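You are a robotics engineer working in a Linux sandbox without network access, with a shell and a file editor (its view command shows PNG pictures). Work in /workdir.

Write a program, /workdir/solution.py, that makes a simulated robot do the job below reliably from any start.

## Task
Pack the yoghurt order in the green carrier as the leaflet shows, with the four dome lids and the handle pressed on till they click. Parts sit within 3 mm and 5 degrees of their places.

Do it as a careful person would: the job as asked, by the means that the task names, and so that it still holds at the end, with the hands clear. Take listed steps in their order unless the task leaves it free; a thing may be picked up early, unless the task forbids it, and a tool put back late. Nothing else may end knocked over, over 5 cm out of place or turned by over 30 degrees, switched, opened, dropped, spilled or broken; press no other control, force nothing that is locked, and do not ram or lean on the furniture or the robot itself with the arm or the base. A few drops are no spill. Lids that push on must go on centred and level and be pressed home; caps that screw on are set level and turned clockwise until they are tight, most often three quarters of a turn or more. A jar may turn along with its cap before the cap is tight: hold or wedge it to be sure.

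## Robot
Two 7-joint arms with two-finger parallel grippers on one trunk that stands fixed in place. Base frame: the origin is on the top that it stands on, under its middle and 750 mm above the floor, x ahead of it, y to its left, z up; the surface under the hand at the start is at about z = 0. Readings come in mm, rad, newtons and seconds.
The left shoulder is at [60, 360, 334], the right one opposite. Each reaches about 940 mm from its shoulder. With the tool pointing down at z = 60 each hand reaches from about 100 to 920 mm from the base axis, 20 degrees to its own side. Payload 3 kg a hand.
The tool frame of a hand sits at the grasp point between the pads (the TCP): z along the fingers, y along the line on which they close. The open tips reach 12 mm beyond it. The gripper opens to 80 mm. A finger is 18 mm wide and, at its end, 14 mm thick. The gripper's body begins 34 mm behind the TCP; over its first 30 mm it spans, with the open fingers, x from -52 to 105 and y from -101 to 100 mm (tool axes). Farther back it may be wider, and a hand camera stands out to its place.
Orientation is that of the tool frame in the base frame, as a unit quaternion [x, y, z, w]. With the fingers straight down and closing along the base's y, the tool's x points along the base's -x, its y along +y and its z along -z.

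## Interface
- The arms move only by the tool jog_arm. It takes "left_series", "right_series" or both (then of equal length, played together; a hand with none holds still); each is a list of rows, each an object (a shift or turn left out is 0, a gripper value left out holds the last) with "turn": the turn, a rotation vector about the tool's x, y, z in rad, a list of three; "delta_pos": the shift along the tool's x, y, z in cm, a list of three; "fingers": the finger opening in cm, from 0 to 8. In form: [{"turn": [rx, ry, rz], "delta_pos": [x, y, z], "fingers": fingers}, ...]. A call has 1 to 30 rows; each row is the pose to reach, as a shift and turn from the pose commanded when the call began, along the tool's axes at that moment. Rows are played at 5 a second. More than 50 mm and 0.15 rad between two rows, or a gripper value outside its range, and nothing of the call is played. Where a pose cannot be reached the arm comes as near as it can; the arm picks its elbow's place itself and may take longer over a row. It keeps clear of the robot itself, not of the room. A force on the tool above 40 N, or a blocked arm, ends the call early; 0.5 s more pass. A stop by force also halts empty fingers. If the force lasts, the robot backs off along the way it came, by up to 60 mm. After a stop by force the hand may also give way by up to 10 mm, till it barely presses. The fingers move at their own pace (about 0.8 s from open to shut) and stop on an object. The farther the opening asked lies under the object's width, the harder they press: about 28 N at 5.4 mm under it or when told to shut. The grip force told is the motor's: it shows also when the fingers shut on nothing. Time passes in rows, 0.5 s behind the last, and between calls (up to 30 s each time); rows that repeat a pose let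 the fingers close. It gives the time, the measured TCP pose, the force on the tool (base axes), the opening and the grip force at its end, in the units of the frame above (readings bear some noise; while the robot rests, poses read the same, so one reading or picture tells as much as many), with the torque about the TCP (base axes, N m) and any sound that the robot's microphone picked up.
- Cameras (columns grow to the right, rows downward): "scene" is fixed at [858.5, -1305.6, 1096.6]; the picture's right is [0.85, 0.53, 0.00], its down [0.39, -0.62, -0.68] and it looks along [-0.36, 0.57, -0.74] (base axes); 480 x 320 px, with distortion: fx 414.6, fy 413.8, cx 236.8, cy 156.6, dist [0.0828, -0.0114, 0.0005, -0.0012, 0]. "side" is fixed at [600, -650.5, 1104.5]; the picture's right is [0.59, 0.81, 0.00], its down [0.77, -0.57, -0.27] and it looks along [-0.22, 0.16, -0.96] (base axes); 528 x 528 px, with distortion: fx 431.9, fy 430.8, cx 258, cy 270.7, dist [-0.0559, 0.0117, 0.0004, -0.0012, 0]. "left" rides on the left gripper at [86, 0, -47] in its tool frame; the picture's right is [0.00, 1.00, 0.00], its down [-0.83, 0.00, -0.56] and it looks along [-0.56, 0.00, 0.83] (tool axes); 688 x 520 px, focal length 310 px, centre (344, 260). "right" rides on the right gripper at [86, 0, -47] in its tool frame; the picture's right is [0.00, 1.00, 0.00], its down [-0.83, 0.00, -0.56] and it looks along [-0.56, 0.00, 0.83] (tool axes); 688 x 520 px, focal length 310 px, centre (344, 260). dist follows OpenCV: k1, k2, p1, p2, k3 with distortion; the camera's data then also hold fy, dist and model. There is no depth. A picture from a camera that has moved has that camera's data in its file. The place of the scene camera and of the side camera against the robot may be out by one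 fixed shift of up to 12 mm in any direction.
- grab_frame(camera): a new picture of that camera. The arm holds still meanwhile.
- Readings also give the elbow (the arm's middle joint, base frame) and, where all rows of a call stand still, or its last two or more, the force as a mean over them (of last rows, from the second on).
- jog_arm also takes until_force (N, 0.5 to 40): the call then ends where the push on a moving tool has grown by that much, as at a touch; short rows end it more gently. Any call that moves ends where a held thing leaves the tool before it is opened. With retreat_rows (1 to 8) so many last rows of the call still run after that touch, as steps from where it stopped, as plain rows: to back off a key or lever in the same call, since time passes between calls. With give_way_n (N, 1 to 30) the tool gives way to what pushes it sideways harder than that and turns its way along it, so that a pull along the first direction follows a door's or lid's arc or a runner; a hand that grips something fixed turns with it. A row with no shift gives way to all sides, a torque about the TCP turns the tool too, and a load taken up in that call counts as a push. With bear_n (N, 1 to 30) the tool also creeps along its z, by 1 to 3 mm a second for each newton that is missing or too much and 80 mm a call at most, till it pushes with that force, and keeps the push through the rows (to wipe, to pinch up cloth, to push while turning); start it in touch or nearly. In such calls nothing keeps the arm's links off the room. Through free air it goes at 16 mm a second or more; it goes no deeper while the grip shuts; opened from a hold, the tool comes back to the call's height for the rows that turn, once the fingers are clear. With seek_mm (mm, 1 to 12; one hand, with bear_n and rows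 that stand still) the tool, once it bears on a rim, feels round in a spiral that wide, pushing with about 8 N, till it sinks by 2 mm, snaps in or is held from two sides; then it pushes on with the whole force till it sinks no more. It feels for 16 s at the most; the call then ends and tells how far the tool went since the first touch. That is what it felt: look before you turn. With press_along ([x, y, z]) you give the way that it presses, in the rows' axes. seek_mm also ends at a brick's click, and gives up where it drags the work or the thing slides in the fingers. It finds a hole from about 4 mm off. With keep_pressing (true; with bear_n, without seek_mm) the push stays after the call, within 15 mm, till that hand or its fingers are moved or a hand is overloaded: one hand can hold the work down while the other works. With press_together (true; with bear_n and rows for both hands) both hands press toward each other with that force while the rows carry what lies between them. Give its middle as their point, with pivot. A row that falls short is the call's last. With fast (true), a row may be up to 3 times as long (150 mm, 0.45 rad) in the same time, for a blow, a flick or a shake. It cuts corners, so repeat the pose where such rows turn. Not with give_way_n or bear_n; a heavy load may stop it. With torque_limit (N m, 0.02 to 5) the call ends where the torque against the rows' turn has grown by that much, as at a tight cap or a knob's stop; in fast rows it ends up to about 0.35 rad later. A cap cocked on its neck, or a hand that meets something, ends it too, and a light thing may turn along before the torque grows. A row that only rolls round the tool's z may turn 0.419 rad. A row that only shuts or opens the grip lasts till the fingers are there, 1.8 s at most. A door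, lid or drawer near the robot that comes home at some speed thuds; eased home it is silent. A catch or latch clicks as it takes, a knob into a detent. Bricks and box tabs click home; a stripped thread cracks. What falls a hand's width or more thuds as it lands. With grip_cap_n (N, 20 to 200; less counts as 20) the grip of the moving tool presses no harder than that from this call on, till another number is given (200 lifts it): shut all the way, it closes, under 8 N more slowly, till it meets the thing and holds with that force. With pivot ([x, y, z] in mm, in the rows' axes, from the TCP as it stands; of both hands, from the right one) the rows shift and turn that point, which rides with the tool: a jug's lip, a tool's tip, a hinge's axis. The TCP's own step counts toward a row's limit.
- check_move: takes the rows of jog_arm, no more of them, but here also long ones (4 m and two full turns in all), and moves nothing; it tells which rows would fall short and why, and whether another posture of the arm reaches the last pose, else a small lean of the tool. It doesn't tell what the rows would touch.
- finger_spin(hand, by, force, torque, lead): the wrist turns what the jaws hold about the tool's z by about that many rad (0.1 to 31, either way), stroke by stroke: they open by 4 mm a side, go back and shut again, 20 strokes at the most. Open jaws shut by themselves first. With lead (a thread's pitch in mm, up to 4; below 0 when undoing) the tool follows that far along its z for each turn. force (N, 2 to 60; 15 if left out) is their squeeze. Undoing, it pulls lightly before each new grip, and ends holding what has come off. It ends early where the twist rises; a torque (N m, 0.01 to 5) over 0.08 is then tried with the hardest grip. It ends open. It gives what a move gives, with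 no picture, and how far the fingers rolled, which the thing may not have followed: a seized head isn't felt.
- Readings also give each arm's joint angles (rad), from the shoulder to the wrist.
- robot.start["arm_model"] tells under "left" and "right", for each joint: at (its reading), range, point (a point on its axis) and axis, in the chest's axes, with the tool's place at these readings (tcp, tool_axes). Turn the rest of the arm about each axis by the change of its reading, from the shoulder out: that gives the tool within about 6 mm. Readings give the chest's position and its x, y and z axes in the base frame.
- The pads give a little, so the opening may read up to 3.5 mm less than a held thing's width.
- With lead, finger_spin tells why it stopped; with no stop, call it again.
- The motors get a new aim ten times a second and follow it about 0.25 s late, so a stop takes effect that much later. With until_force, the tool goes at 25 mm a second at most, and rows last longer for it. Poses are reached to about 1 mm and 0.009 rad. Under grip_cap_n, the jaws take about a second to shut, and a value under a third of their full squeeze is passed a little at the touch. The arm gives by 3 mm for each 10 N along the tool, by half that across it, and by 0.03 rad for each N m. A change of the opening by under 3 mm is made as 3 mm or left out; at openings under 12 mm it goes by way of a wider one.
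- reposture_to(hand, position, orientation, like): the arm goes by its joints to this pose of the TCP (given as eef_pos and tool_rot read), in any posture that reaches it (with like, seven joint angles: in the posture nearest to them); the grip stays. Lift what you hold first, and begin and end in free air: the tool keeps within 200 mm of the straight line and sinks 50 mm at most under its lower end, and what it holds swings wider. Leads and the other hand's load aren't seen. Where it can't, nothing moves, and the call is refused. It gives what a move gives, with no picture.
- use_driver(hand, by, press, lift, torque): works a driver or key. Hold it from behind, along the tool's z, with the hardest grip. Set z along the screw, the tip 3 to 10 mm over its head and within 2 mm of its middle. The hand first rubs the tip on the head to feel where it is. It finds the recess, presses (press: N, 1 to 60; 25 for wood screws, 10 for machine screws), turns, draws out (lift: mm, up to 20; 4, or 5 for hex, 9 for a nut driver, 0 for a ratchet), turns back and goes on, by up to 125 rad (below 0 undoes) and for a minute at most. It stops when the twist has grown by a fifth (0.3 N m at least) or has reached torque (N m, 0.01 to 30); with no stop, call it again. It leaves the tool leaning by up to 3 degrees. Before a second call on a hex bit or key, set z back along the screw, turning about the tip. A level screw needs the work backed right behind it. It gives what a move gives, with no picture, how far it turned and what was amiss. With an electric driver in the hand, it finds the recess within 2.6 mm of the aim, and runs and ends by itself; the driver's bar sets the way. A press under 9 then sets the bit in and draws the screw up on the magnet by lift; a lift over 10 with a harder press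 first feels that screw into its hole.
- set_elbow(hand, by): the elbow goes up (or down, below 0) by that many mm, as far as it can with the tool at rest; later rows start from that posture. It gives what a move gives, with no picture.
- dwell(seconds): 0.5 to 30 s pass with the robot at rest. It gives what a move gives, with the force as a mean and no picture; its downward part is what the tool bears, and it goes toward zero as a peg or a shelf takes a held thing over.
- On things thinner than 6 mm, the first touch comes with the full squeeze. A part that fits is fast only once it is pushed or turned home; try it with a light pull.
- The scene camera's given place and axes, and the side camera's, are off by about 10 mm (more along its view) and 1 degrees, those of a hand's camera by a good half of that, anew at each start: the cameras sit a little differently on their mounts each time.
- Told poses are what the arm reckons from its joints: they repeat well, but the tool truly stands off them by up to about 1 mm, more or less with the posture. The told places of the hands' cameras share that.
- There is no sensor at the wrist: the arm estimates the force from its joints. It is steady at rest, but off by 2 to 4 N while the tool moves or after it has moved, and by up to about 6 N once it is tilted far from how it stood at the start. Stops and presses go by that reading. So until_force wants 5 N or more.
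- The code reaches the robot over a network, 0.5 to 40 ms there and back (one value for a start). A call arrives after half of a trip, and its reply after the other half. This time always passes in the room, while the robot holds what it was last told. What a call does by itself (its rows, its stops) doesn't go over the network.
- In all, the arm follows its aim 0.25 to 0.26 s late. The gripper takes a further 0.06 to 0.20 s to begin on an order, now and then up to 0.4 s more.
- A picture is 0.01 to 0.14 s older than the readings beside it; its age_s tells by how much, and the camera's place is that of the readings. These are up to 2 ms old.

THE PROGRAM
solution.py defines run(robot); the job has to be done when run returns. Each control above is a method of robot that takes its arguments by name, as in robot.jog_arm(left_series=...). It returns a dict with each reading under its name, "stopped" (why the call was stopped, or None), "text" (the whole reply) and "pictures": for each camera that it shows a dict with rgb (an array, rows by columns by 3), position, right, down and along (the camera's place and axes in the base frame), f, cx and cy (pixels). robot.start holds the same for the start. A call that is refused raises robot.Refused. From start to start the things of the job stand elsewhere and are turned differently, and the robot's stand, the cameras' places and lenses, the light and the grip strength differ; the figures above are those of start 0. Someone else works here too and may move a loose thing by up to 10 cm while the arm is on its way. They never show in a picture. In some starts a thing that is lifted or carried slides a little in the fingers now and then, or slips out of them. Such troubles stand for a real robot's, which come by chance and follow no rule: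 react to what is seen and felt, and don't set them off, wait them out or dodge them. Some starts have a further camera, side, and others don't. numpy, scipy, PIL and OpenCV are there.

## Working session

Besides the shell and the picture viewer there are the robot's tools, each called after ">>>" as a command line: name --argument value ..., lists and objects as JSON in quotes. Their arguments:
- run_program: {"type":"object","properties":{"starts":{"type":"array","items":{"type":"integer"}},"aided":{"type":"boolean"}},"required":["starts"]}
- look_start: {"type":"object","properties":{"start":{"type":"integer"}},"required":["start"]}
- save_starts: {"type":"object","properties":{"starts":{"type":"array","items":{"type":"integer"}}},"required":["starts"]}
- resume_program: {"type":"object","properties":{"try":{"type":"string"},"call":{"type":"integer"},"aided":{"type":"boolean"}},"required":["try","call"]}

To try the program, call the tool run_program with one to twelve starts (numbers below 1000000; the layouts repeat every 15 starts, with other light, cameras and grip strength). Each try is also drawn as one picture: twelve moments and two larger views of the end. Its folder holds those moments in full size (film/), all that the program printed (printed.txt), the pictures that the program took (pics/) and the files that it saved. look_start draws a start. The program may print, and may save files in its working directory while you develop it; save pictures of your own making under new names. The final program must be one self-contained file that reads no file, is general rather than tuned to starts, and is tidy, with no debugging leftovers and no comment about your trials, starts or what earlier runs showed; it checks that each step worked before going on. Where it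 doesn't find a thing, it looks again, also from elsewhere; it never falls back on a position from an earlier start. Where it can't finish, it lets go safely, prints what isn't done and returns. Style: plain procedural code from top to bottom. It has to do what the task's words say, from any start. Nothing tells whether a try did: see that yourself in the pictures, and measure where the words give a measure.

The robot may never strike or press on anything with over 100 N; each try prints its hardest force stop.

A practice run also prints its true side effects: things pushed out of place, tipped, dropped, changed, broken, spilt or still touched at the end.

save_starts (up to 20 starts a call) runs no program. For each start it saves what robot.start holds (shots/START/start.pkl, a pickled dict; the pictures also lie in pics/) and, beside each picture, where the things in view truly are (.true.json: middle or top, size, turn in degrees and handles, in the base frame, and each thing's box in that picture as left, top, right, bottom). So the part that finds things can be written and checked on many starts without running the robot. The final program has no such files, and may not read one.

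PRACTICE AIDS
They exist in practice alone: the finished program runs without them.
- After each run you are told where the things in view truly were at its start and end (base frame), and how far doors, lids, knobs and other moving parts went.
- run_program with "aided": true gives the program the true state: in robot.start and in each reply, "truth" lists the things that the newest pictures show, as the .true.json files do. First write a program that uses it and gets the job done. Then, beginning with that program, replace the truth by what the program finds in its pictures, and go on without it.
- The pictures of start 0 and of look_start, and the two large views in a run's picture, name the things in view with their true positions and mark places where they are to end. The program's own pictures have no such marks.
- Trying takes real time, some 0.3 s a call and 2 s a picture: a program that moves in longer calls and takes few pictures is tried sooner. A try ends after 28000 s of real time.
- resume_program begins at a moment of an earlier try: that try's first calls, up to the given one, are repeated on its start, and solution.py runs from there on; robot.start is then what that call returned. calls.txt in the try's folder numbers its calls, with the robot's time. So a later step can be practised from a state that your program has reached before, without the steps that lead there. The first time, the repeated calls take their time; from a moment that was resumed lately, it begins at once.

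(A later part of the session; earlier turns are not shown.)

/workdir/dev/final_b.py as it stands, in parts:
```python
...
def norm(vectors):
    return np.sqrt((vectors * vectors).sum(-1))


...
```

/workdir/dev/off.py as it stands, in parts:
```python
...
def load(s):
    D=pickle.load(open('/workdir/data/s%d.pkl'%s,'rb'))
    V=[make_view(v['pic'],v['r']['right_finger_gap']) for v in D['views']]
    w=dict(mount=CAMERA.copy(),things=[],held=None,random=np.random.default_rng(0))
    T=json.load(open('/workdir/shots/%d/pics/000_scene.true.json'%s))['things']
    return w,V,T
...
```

View /workdir/runs/036_start1031/film.png

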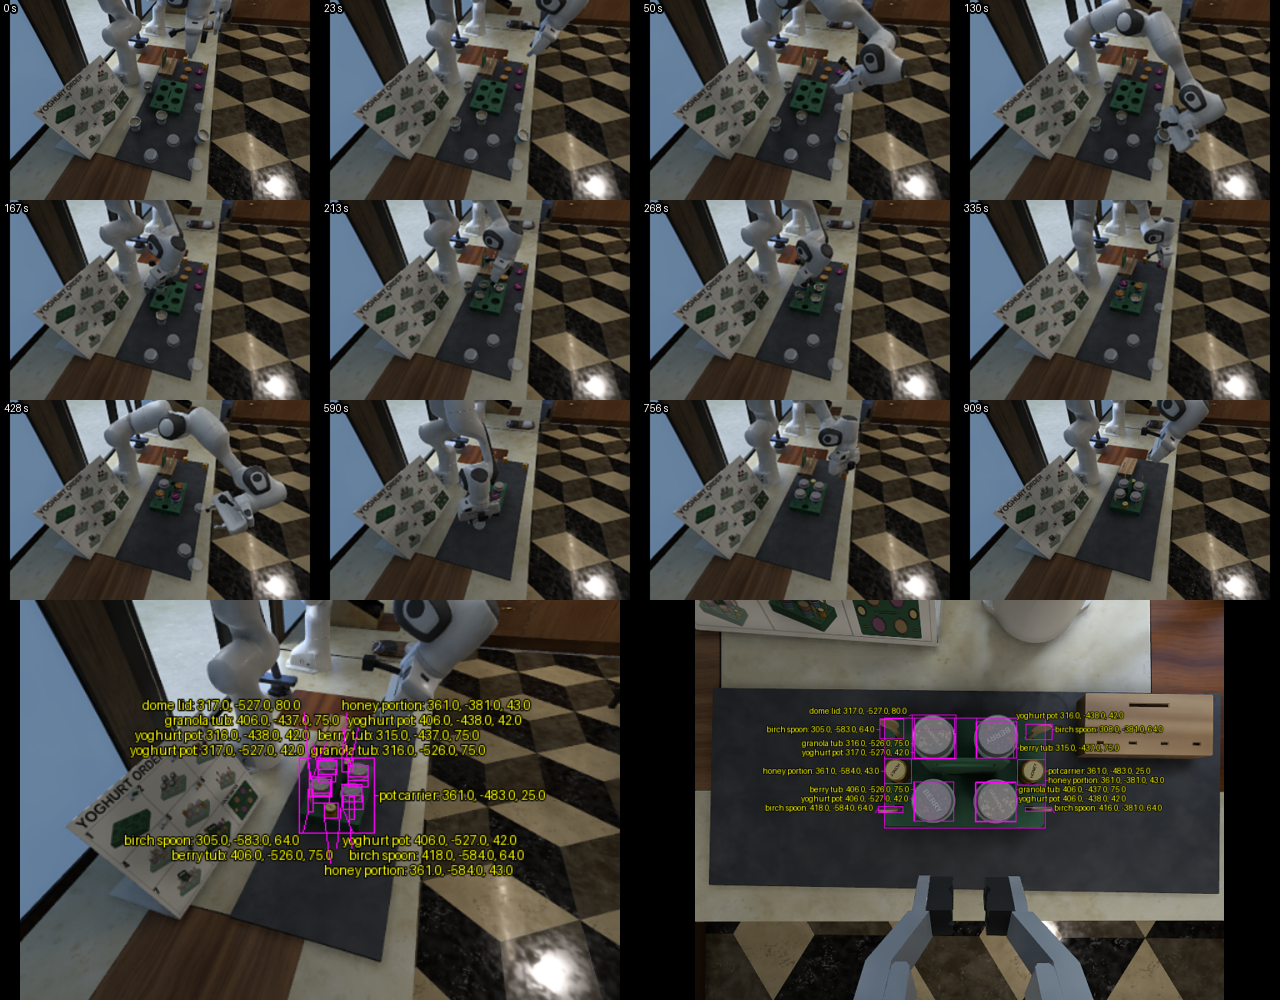

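```bash
cd /workdir && cat dev/t76.py; cat src/e_shape.py | sed -n 1,140p
```

```text
# end deviations from the truth of the last view: t76.py 'glob'
import pickle,glob,sys,numpy as np,collections
S={'yoghurt pot':([(45*i,45*j) for i in(1,-1) for j in (1,-1)],42),'honey portion':([(101,0),(-101,0)],43),'birch spoon':([(101*i,55*j) for i in(1,-1) for j in (1,-1)],64),
'berry tub':([(45,45),(-45,-45)],75),'granola tub':([(45,-45),(-45,45)],75),'dome lid':([(45*i,45*j) for i in(1,-1) for j in (1,-1)],80)}
R=collections.defaultdict(list)
for d in sorted(sum([glob.glob('runs/'+g) for g in sys.argv[1:]],[])):
    if 'packed.' not in open(d+'/printed.txt').read(): continue
    T=pickle.load(open(sorted(glob.glob(d+'/v*.pkl'))[-1],'rb'))['truth']
    c=[t for t in T if t['name']=='pot carrier'][0]
    if not R: print(c)
    a=np.radians(c.get('yaw',c.get('turn',0)));M=np.array([[np.cos(a),np.sin(a)],[-np.sin(a),np.cos(a)]])
    for t in T:
        if t['name'] in S:
            p=M@(np.array(t['centre'])-c['centre'])[:2];e=min((p-s for s in np.array(S[t['name']][0])),key=np.linalg.norm)
            R[t['name']].append((np.linalg.norm(e),abs(t['centre'][2]-S[t['name']][1]),t.get('tilt',0),d[5:]))
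for k,a in R.items(): print(k,len(a),'xy',[(round(x[0],1),x[3]) for x in sorted(a,key=lambda x:-x[0])[:3]],'z',round(max(x[1] for x in a),1),'tilt',sorted(x[2] for x in a)[-5:])
# ---------------------------------------------------------------- the things, their shapes and their seats

MAT_TOP = 8.0

# Round parts: the outline as (radius, height) from foot to top, and the circles that show as edges.
PROFILES = {
    "pot": [(21, 0), (27, 57), (29, 57), (29, 60)],
    "berry": [(23.5, 0), (23.5, 7), (28.5, 7), (28.5, 9), (25, 9), (25, 21.6)],
    "lid": [(31.4, 0), (31.4, 6.5), (28.5, 8.4), (26.5, 23.2)],
    "honey": [(17, 0), (17, 35), (16.4, 35), (16.4, 45)],
}
RINGS = {
    "pot": [(20.7, 0.6), (24.7, 34), (26.6, 53), (29, 57), (28.9, 59.3), (26.1, 60)],
    "berry": [(28.5, 7), (28.5, 9.2), (25.3, 9.3), (24.9, 21.6)],
    "lid": [(31.2, 0.3), (31.4, 6.4), (28.5, 8.4), (26.5, 23.3)],
    "honey": [(17, 0.9), (16.8, 35.8), (16.6, 43.8), (14.1, 45)],
}
PROFILES["granola"], RINGS["granola"] = PROFILES["berry"], RINGS["berry"]

# Flat parts stand in their x-z plane: their thickness, and the right half of their outline from the foot up.
PLATES = {
    "spoon": (2.0, [(4, 0), (4.8, 2), (4.25, 60), (5.2, 64.5), (9, 70.5), (11, 76), (12, 83), (11.3, 89.5),
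                    (8.5, 95), (3.5, 99.5)]),
    "handle": (4.0, [(30, 0), (30, 26), (50, 26), (50, 130), (40, 140)]),
}
HANDLE_HOLE = [(36, 122), (36, 100)]

# Blocks: length, width, height, and their openings as (x, y, radius) or (x, y, half length, half width).
POT_POCKETS = [(45 * i, 45 * j) for i in (1, -1) for j in (1, -1)]
HONEY_POCKETS = [(101, 0), (-101, 0)]
SPOON_SLOTS = [(101 * i, 55 * j) for i in (1, -1) for j in (1, -1)]
RACK_SLOTS = {"spoon": [(x, -30) for x in (-75, -25, 25, 75)], "handle": [(0, 30)]}
BLOCKS = {
    "carrier": (250, 170, 34, [(*p, 25.1) for p in POT_POCKETS] + [(*p, 17.7) for p in HONEY_POCKETS]
                + [(*p, 5.3, 1.7) for p in SPOON_SLOTS] + [(0, 0, 30.4, 2.25)]),
    "rack": (200, 96, 30, []),
}
CHAMFER = 1.6

# The leaflet's steps: each part's kind and its seat, which is a kind of block and a place in that block's frame.
STEPS = [
    [("pot", ("carrier", x, y, 4)) for x, y in POT_POCKETS],
    [("berry" if x * y > 0 else "granola", ("carrier", x, y, 56.3)) for x, y in POT_POCKETS],
    [("lid", ("carrier", x, y, 60.5)) for x, y in POT_POCKETS],
    [("honey", ("carrier", x, y, 12.5)) for x, y in HONEY_POCKETS],
    [("spoon", ("carrier", x, y, 6)) for x, y in SPOON_SLOTS],
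    [("handle", ("carrier", 0, 0, 8))],
]
CLICKING = ("lid", "handle")

# The leaflet is on a wedge that faces along its x. Its frame is in the middle of the lower edge.
LEAFLET_SLOPE, LEAFLET_WIDTH, LEAFLET_HEIGHT = np.radians(60), 420, 280
LEAFLET_LINES = (-210, -200, -67, 67, 200, 210)  # its sides, and the lines between its pictures


def centre(thing):
    return (thing["pose"] @ [0, 0, HEIGHTS[thing["kind"]] / 2, 1])[:3]


def circle(x, y, z, radius, count):
    """Points on a level circle, and its direction at each."""
    a = np.arange(count) * 2 * np.pi / count
    return (np.c_[x + radius * np.cos(a), y + radius * np.sin(a), z + 0 * a], np.c_[-np.sin(a), np.cos(a), 0 * a])


def line(start, end, step):
    count = max(round(norm(end - start) / step), 1)
    share = (np.arange(count)[:, None] + 0.5) / count
    return start + share * (end - start), (end - start) / norm(end - start) + 0 * share


def joined(pieces):
    return tuple(np.concatenate(column) for column in zip(*pieces))


def sides(corners):
    return zip(corners, np.roll(corners, -1, 0))


def polygon(corners, step):
    return joined([line(a, b, step) for a, b in sides(corners)])


def rectangle(x, y, z, a, b, step):
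    return polygon(np.array([[x + a, y + b, z], [x - a, y + b, z], [x - a, y - b, z], [x + a, y - b, z]], float), step)


def mirrored(half):
    """The corners of a flat part's outline, from its right half."""
    return np.insert(np.vstack([half, np.multiply(half[::-1], [-1, 1])]).astype(float), Y, 0, 1)


def edges(kind, eye):
    """Points on the edges that show from an eye, and the edges' directions; all in the thing's frame."""
    if kind == "leaflet":
        top = LEAFLET_HEIGHT * np.array([-1 / np.tan(LEAFLET_SLOPE), 0, 1])
        return joined([line(0.1 * top + [0, y, 0], 0.7 * top + [0, y, 0], 8) for y in LEAFLET_LINES])
    if kind in BLOCKS:
        length, width, top, openings = BLOCKS[kind]
        return joined([rectangle(0, 0, top, length / 2, width / 2, 8)] + [
            circle(x, y, top - CHAMFER, size[0], 24) if len(size) == 1 else rectangle(x, y, top - CHAMFER, *size, 5)
            for x, y, *size in openings])
    points, ways = plate_edges(kind, eye) if kind in PLATES else round_edges(kind, eye)
    shown = faces_eye(kind, points, eye) | (kind == "lid")
    return points[shown], ways[shown]


def plate_edges(kind, eye):
    """The outlines of both faces; seen edge-on, also the ends of the strip that shows."""
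    thickness, half = PLATES[kind]
    loop, face = mirrored(half), np.array([0, thickness / 2, 0])
    if kind == "spoon":
        points, ways = joined([line(a, b, 4 if abs(a - b)[Z] > 20 else 1.5) for a, b in sides(loop)])
    else:
        points, ways = joined([polygon(loop, 6), polygon(mirrored(HANDLE_HOLE), 6)])
    pieces = [(points + face, ways), (points - face, ways)]
    if abs(eye[Y]) < 0.2 * norm(eye):
        facing = np.cross(np.roll(loop, -1, 0) - loop, eye - loop)[:, Y] > 0
        pieces += [line(end - 0.7 * face, end + 0.7 * face, 0.4) for end in loop[facing != np.roll(facing, 1)]]
    return joined(pieces)


def round_edges(kind, eye):
    """The circles, and the sides as they show against the background."""
    pieces = [circle(0, 0, z, r, 36) for r, z in RINGS[kind]]
    profile = PROFILES[kind]
    for (r0, z0), (r1, z1) in zip(profile, profile[1:]):
        reach = r0 + (r1 - r0) / max(z1 - z0, 1e-6) * (eye[Z] - z0)
        if z1 - z0 > 5 and abs(reach) < norm(eye[:2]):
            for a in np.arctan2(eye[Y], eye[X]) + np.arccos(reach / norm(eye[:2])) * np.array([1, -1]):
                out = np.array([np.cos(a), np.sin(a), 0])
                pieces.append(line(r0 * out + [0, 0, z0], r1 * out + [0, 0, z1], 3.5))
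    return joined(pieces)


def faces_eye(kind, points, eye):
    """Which points of a part its own body does not hide. A face that is seen at a graze counts as hidden."""
    steps = np.array([0.7, 1.5, 3, 6, 10, 15, 21, 28, 36, 46, 58, 80])[:, None]
    probes = points + steps[..., None] * (eye - points) / norm(eye - points)[:, None]
    thickness, half = PLATES.get(kind) or (0, PROFILES[kind])
```

```bash
cd /workdir && python3 dev/t76.py '014_*' '023_*' '031_*' '035_*'; cat > dev/t89.py <<'E'
# spoon offsets in a carrier frame fitted to all the rounded truths (pots, honey, carrier)
import pickle,glob,sys,numpy as np
SP=np.array([(101*i,55*j) for i in(1,-1) for j in (1,-1)],float)
RD=np.array([(45*i,45*j) for i in(1,-1) for j in (1,-1)]+[(101,0),(-101,0),(0,0)],float)
out=[]
for d in sorted(sum([glob.glob('runs/'+g) for g in sys.argv[1:]],[])):
    if 'packed.' not in open(d+'/printed.txt').read(): continue
    T=pickle.load(open(sorted(glob.glob(d+'/v*.pkl'))[-1],'rb'))['truth']
    c=[t for t in T if t['name']=='pot carrier'][0];o=np.array(c['centre'][:2]);a=np.radians(c['yaw'])
    P=np.array([t['centre'][:2] for t in T if t['name'] in('yoghurt pot','honey portion','pot carrier')])
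    M=lambda a:np.array([[np.cos(a),np.sin(a)],[-np.sin(a),np.cos(a)]])
    Q=(P-o)@M(a).T;N=RD[np.linalg.norm(Q[:,None]-RD,axis=2).argmin(1)]
    da=(N[:,0]*(Q-N)[:,1]-N[:,1]*(Q-N)[:,0]).sum()/(N*N).sum();a+=np.clip(da,-.0087,.0087)
    o=o+np.clip((P-(N@M(a))).mean(0)-o,-.5,.5)
    for t in T:
        if t['name']=='birch spoon':
            p=M(a)@(np.array(t['centre'][:2])-o);s=SP[np.linalg.norm(SP-p,axis=1).argmin()]
            out.append((*(p-s),t['tilt'],t['centre'][2]))
A=np.array(out);print(len(A));np.set_printoptions(precision=1,suppress=True,linewidth=200)
for k,n in enumerate(('along','across')): print(n,np.histogram(A[:,k],np.arange(-3,3.1,.5))[0])
r=np.hypot(A[:,0],A[:,1]);print('r',np.sort(r)[-12:]);print('tilt',np.unique(A[:,2],return_counts=True))
for t in np.unique(A[:,2]): print(t,np.abs(A[A[:,2]==t,:2]).mean(0),r[A[:,2]==t].max())
E
python3 dev/t89.py '014_*' '023_*' '031_*' '035_*'
```

```text
{'name': 'pot carrier', 'centre': [362.0, -452.0, 25.0], 'size': [250.0, 170.0, 34.0], 'yaw': 180.0, 'tilt': 0, 'foot_top_z': [8.0, 42.0]}
yoghurt pot 156 xy [(np.float64(2.2), '014_start42'), (np.float64(1.8), '035_start229'), (np.float64(1.8), '031_start207')] z 0.0 tilt [0, 0, 0, 0, 0]
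granola tub 78 xy [(np.float64(2.2), '014_start34'), (np.float64(2.2), '014_start42'), (np.float64(2.0), '023_start63')] z 0.0 tilt [0, 0, 0, 0, 0]
birch spoon 156 xy [(np.float64(2.8), '031_start207'), (np.float64(2.6), '031_start205'), (np.float64(2.6), '014_start44')] z 0.0 tilt [2, 2, 2, 2, 2]
berry tub 78 xy [(np.float64(2.3), '014_start44'), (np.float64(2.2), '014_start34'), (np.float64(2.1), '014_start44')] z 0.0 tilt [0, 0, 0, 0, 0]
honey portion 78 xy [(np.float64(2.2), '014_start42'), (np.float64(1.8), '023_start109'), (np.float64(1.8), '035_start229')] z 0.0 tilt [0, 0, 0, 0, 0]
dome lid 39 xy [(np.float64(1.4), '023_start109'), (np.float64(1.4), '014_start38'), (np.float64(1.4), '023_start118')] z 0.0 tilt [0, 0, 0, 0, 0]
156
along [ 0  0  0  4 31 43 56 18  4  0  0  0]
across [ 0  1  8  7 16 30 46 14 23  6  5  0]
r [1.9 1.9 1.9 1.9 2.  2.  2.  2.  2.1 2.1 2.3 2.4]
tilt (array([0., 1., 2.]), array([101,   2,  53]))
0.0 [0.4 0.4] 1.6447515665359802
1.0 [0.4 1. ] 1.108909363765838
2.0 [0.4 1.4] 2.400642525796171
```

```bash
cd /workdir && cat > dev/t90.py <<'E'
# like t80, with the carrier's pose refined (within its rounding) from the pots and jars in it
import numpy as np,sys
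SEATS=np.array([(45*i,45*j) for i in(1,-1) for j in(1,-1)]+[(101,0),(-101,0)]+[(101*i,55*j) for i in(1,-1) for j in(1,-1)],float)
M=lambda a:np.array([[np.cos(a),np.sin(a)],[-np.sin(a),np.cos(a)]])
for l in sys.stdin:
    v=[float(x) for x in l.split()];n=v[0];o=np.array(v[1:3]);a=np.radians(v[3]);P=np.array(v[4:]).reshape(-1,2)
    k=[0,3,6,9,12,13];Q=(P[k]-o)@M(a).T;N=SEATS[np.linalg.norm(Q[:,None]-SEATS,axis=2).argmin(1)]
    a+=np.clip((N[:,0]*(Q-N)[:,1]-N[:,1]*(Q-N)[:,0]).sum()/(N*N).sum(),-.0087,.0087);o=o+np.clip((P[k]-N@M(a)).mean(0)-o,-.5,.5)
    Q=(P-o)@M(a).T;D=np.linalg.norm(Q[:,None]-SEATS,axis=2);e=D.min(1)
    print(int(n),'worst %.1f'%e.max(),'part',e.argmax(),'seats',len(set(D.argmin(1))),'flavours',all(Q[[4,10]].prod(1)>0) and all(Q[[1,7]].prod(1)<0))
E
cat > /tmp/e036.txt <<'E'
1022 365 -428 160 423 -401 339 -371 479 -411 339 -371 308 -456 442 -515 392 -486 392 -486 290 -341 308 -455 423 -401 252 -444 461 -462 271 -393 392 -486
1023 317 -490 176 359 -537 360 -537 213 -537 365 -449 365 -448 414 -552 269 -532 277 -441 423 -443 276 -442 269 -532 221 -427 216 -482 417 -497 359 -537
1024 323 -460 90 367 -505 276 -505 269 -359 277 -414 366 -505 377 -359 367 -415 367 -415 377 -561 277 -505 277 -414 265 -561 321 -561 323 -358 277 -414
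1025 370 -500 90 415 -544 325 -544 424 -601 415 -454 415 -544 315 -601 324 -455 414 -454 425 -398 326 -544 324 -455 315 -399 371 -601 370 -399 324 -455
1026 446 -455 -4 405 -406 406 -406 341 -500 488 -503 495 -413 542 -518 397 -496 489 -504 551 -408 495 -413 396 -496 350 -392 546 -462 345 -447 495 -413
1027 360 -453 92 407 -498 315 -500 412 -351 316 -500 407 -497 308 -556 404 -407 405 -407 418 -552 313 -410 312 -410 300 -355 363 -554 357 -353 316 -500
1028 311 -452 90 266 -498 265 -498 257 -351 357 -407 356 -498 366 -554 356 -498 357 -407 367 -352 267 -408 267 -409 257 -553 311 -554 313 -352 266 -498
1029 320 -448 90 276 -492 276 -492 265 -347 365 -492 364 -492 375 -550 365 -402 365 -402 375 -347 276 -404 276 -403 265 -549 320 -347 320 -549 276 -404
1030 396 -461 170 448 -425 431 -515 485 -534 431 -514 449 -425 505 -427 344 -498 359 -410 286 -497 360 -409 343 -498 306 -389 495 -480 296 -443 448 -425
1031 361 -483 90 406 -527 316 -526 305 -583 317 -527 315 -437 416 -381 406 -438 406 -437 418 -584 316 -438 406 -526 308 -381 361 -381 361 -584 317 -527
1032 370 -509 90 325 -465 414 -465 426 -408 414 -464 325 -465 425 -610 415 -554 324 -554 316 -611 325 -555 415 -553 313 -409 371 -610 369 -408 325 -465
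1033 319 -457 90 364 -502 364 -413 374 -558 274 -502 364 -503 374 -356 364 -412 273 -502 262 -356 274 -412 273 -412 264 -558 319 -356 319 -557 274 -412
E
python3 dev/t90.py < /tmp/e036.txt; grep -c . runs/036_start1031/calls.txt; grep -n -i "snap\|click\|thud" runs/036_start1031/calls.txt | head; cmp solution.py runs/036_start1031/solution.py && echo same
```

```text
1022 worst 1.2 part 11 seats 10 flavours True
1023 worst 1.8 part 7 seats 10 flavours True
1024 worst 2.0 part 11 seats 10 flavours True
1025 worst 2.0 part 2 seats 10 flavours True
1026 worst 2.0 part 7 seats 10 flavours True
1027 worst 2.1 part 11 seats 10 flavours True
1028 worst 1.8 part 10 seats 10 flavours True
1029 worst 1.6 part 5 seats 10 flavours True
1030 worst 1.3 part 1 seats 10 flavours True
1031 worst 2.0 part 11 seats 10 flavours True
1032 worst 2.1 part 2 seats 10 flavours True
1033 worst 2.0 part 8 seats 10 flavours True
522
same
```

```bash
cd /workdir && cat src/i_see.py
```

```text
# ---------------------------------------------------------------- looking about

SURVEY = [((x, y, 20), 375, (y - SHOULDER[Y]) / 14, lean)
          for x, lean, way in ((230, 48, 1), (480, 28, -1)) for y in range(-880, 0, 160)[::way]]
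# Ways to look at a place: the distance, the yaw and the lean.
STEEP, LOW, BEHIND = [(290, 0, 34), (290, 70, 25), (290, -80, 25)], [(300, -20, 55), (280, 40, 65)], [(310, 170, -8)]


def look_at(world, target, distance, yaw, lean):
    """A list with a view of a point from about that way; empty if the arm can't take one."""
    for farther, turned, leaned in sorted(grid([0, 60], [0, 25, -25, 60, -60, 180], [0, 15, -15, -35]),
                                          key=lambda change: np.abs(change) @ [0.5, 0.6, 1]):
        aim = CAMERA @ [0, -0.12 * (distance + farther), distance + farther, 1]
        tool = shift(*target) @ pointing_down(yaw + turned, lean + leaned) @ shift(*-aim[:3])
        if moving_room(world, tool, max(world["floor"], 100)) > 20:
            joints, cost = best_posture(world, tool[None])
            if cost < 5 and np.abs(joints[4]) < 2 and travel(world, joints):
                return [look(world)]
    return []


def survey(world, twist=0):
    """Views of the whole table."""
    return [view for target, *way in SURVEY for view in look_around(world, target, [way], twist)]


def look_around(world, target, ways, twist=0):
    return [view for distance, yaw, lean in ways for view in look_at(world, target, distance, yaw + twist, lean)]


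def calibrate(world, views, twist):
    """Finds the carrier, and from views all round it where the camera sits on the hand."""
    world["mount"] = CAMERA
    for pose in carrier_guesses(world, views):
        around = look_around(world, pose[:3, 3] + [0, 0, HEIGHTS["carrier"]], STEEP + BEHIND + LOW[:1], twist)
        if len(around) > 2:
            carrier = fit(world, dict(kind="carrier", pose=pose), around[:1], [8, 8, 6, 0, 0, 2])
            carrier["pose"][Z, 3] = MAT_TOP
            views += around
            for share in (1, 0.4):
                spread, mount_spread = share * np.array([[6, 6, 0, 0, 0, 1], [4, 4, 7, 0.5, 0.5, 0.5]])
                near = views_of(world, views, centre(carrier), 10)
                carrier = fit(world, carrier, near, spread, mount_spread=mount_spread)
            trace("calibrated", carrier["score"], carrier["pose"][:3, 3], between(CAMERA, world["mount"]))
            if carrier["score"] > 0.45:
                world["things"].append(carrier)
                balance_colours(world, carrier, around)
                return True
    return False


def find_missing(world, views, guessers=(usual_guesses, toppled_guesses)):
    """Adds all things that are not known yet and that the views show."""
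    if missing(world, "leaflet"):
        find_leaflet(world, views)
    for kind in LEAST_SCORE:
        for guesses in guessers:
            find_kind(world, views, kind, guesses)
    refresh_obstacles(world)


def take_stock(world):
    """Looks over the table till all things are found, and tells whether the job can begin."""
    for twist in (0, 30, -30):
        views = survey(world, twist)
        if things_of(world, "carrier") or calibrate(world, views, twist):
            find_missing(world, views)
        if not things_of(world, "spoon") + things_of(world, "handle"):
            world["things"] = [thing for thing in world["things"] if thing["kind"] != "rack"]
        trace("stock", twist, {kind: missing(world, kind) for kind in COUNTS if missing(world, kind)})
        if not any(missing(world, kind) for kind in COUNTS):
            break
    if missing(world, "carrier") or missing(world, "leaflet"):
        return False
    on_mat = [carried(thing["pose"], SURFACES[thing["kind"]])[:, :2] for thing in world["things"]
              if tilt(thing["pose"]) < 4 and abs(thing["pose"][Z, 3] - MAT_TOP) < 4]
    world["mat"], world["floor"] = hull_planes(np.vstack(on_mat)), MAT_TOP
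    world["slots"] = [(thing["kind"], thing["seat"]) for thing in world["things"] if block_of(thing)]
    for thing in [thing for thing in world["things"] if is_aslant(thing)]:
        trace("aslant", thing["kind"], centre(thing), tilt(thing["pose"]), thing["score"])
        views = look_around(world, centre(thing), STEEP[1:] + LOW)
        update_things(world, views)
        find_missing(world, views)
        trace("aslant", thing["kind"], centre(thing), tilt(thing["pose"]), thing["score"])
    return True


def is_there(world, thing, views, share=0.75):
    score = thing["score"] / LEAST_SCORE[thing["kind"]]
    return score > 1.5 or score > share and colour_share(world, thing, views) > 0.12


def forget(world, thing):
    world["things"] = [other for other in world["things"] if other is not thing]


def follow(world, kind, views, search_too=False):
    """Moves the carrier or the rack, with all in it, to where the views show it. False if they show that it is gone."""
    for block in things_of(world, kind):
        seen = fit(world, block, views, small_spread(block))
        if search_too and not is_there(world, seen, views, 1):
            anew = dict(world, things=[])
            find_kind(anew, views, kind, usual_guesses)
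            seen = (anew["things"] or [seen])[0]
            if seen["pose"][:3, X] @ block["pose"][:3, X] < 0:
                seen["pose"] = seen["pose"] @ turn(Z, np.pi)
        trace(kind, seen["score"], seen["points"], (seen["pose"] - block["pose"])[:3, 3])
        if is_there(world, seen, views):
            move = seen["pose"] @ np.linalg.inv(block["pose"])
            for thing in world["things"]:
                if thing is block or block_of(thing) == kind:
                    thing["pose"] = move @ thing["pose"]
        elif seen["points"] > 15:
            return False
    return True


def update_things(world, views):
    """Checks the loose things that the views show, and forgets those that are gone."""
    for thing in world["things"]:
        near = views_of(world, views, centre(thing))
        if len(near) < 2 or thing["kind"] == "leaflet" or block_of(thing) == "carrier" or thing is world["held"]:
            continue
        if thing["kind"] in BLOCKS:
            follow(world, thing["kind"], near, True)
            continue
        seen = refit(world, thing, near, small_spread(thing))
        if is_there(world, seen, near, 0.9):
            thing.update(seen)
        elif seen["points"] > 30:
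            trace("gone", thing["kind"], centre(thing), seen["score"])
            forget(world, thing)
    refresh_obstacles(world)


def unexplained(world, view):
    """A view without the edges of the known things."""
    kept = np.ones_like(view["free"])
    for thing in world["things"]:
        eye = (np.linalg.inv(thing["pose"]) @ camera_pose(world, view))[:3, 3]
        points = carried(thing["pose"], edges(thing["kind"], eye)[0])
        for u, v in project(world, view, points)[in_sight(world, view, points, neighbours(world, thing))]:
            cv2.circle(kept, (round(u), round(v)), 4, 0, -1)
    return dict(view, tensor=view["tensor"] * kept[..., None])


def find_dropped(world, views):
    if any(missing(world, kind) for kind in LEAST_SCORE):
        find_missing(world, [unexplained(world, view) for view in views], [dropped_guesses])


def look_again(world, place, kind):
    """Looks round a place, and then over the whole table, till no thing of the kind is missing."""
    twist = world["random"].uniform(-25, 25)
    views = look_around(world, [*place[:2], 30], STEEP, twist)
    update_things(world, views)
    if missing(world, kind):
        views += look_around(world, [*place[:2], 30], LOW, twist)
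    find_dropped(world, views)
    if missing(world, kind):
        views += survey(world, twist)
        update_things(world, views)
        find_dropped(world, views)
        world["vain_searches"] += missing(world, kind) > 0


def small_spread(thing):
    """How far a known thing may be off, along and about its own axes."""
    if thing["kind"] in BLOCKS:
        return [2, 2, 1, 0, 0, 0.7]
    if thing["kind"] in PLATES and abs(thing["pose"][Z, Y]) > 0.9999:
        return [2, 0.3, 2, 0, 2, 0]
    if thing["kind"] in PLATES:
        return [0.7] * 6 if block_of(thing) else [2] * 6
    return [2.5, 2.5, 1.8, 3, 3, 0]
```

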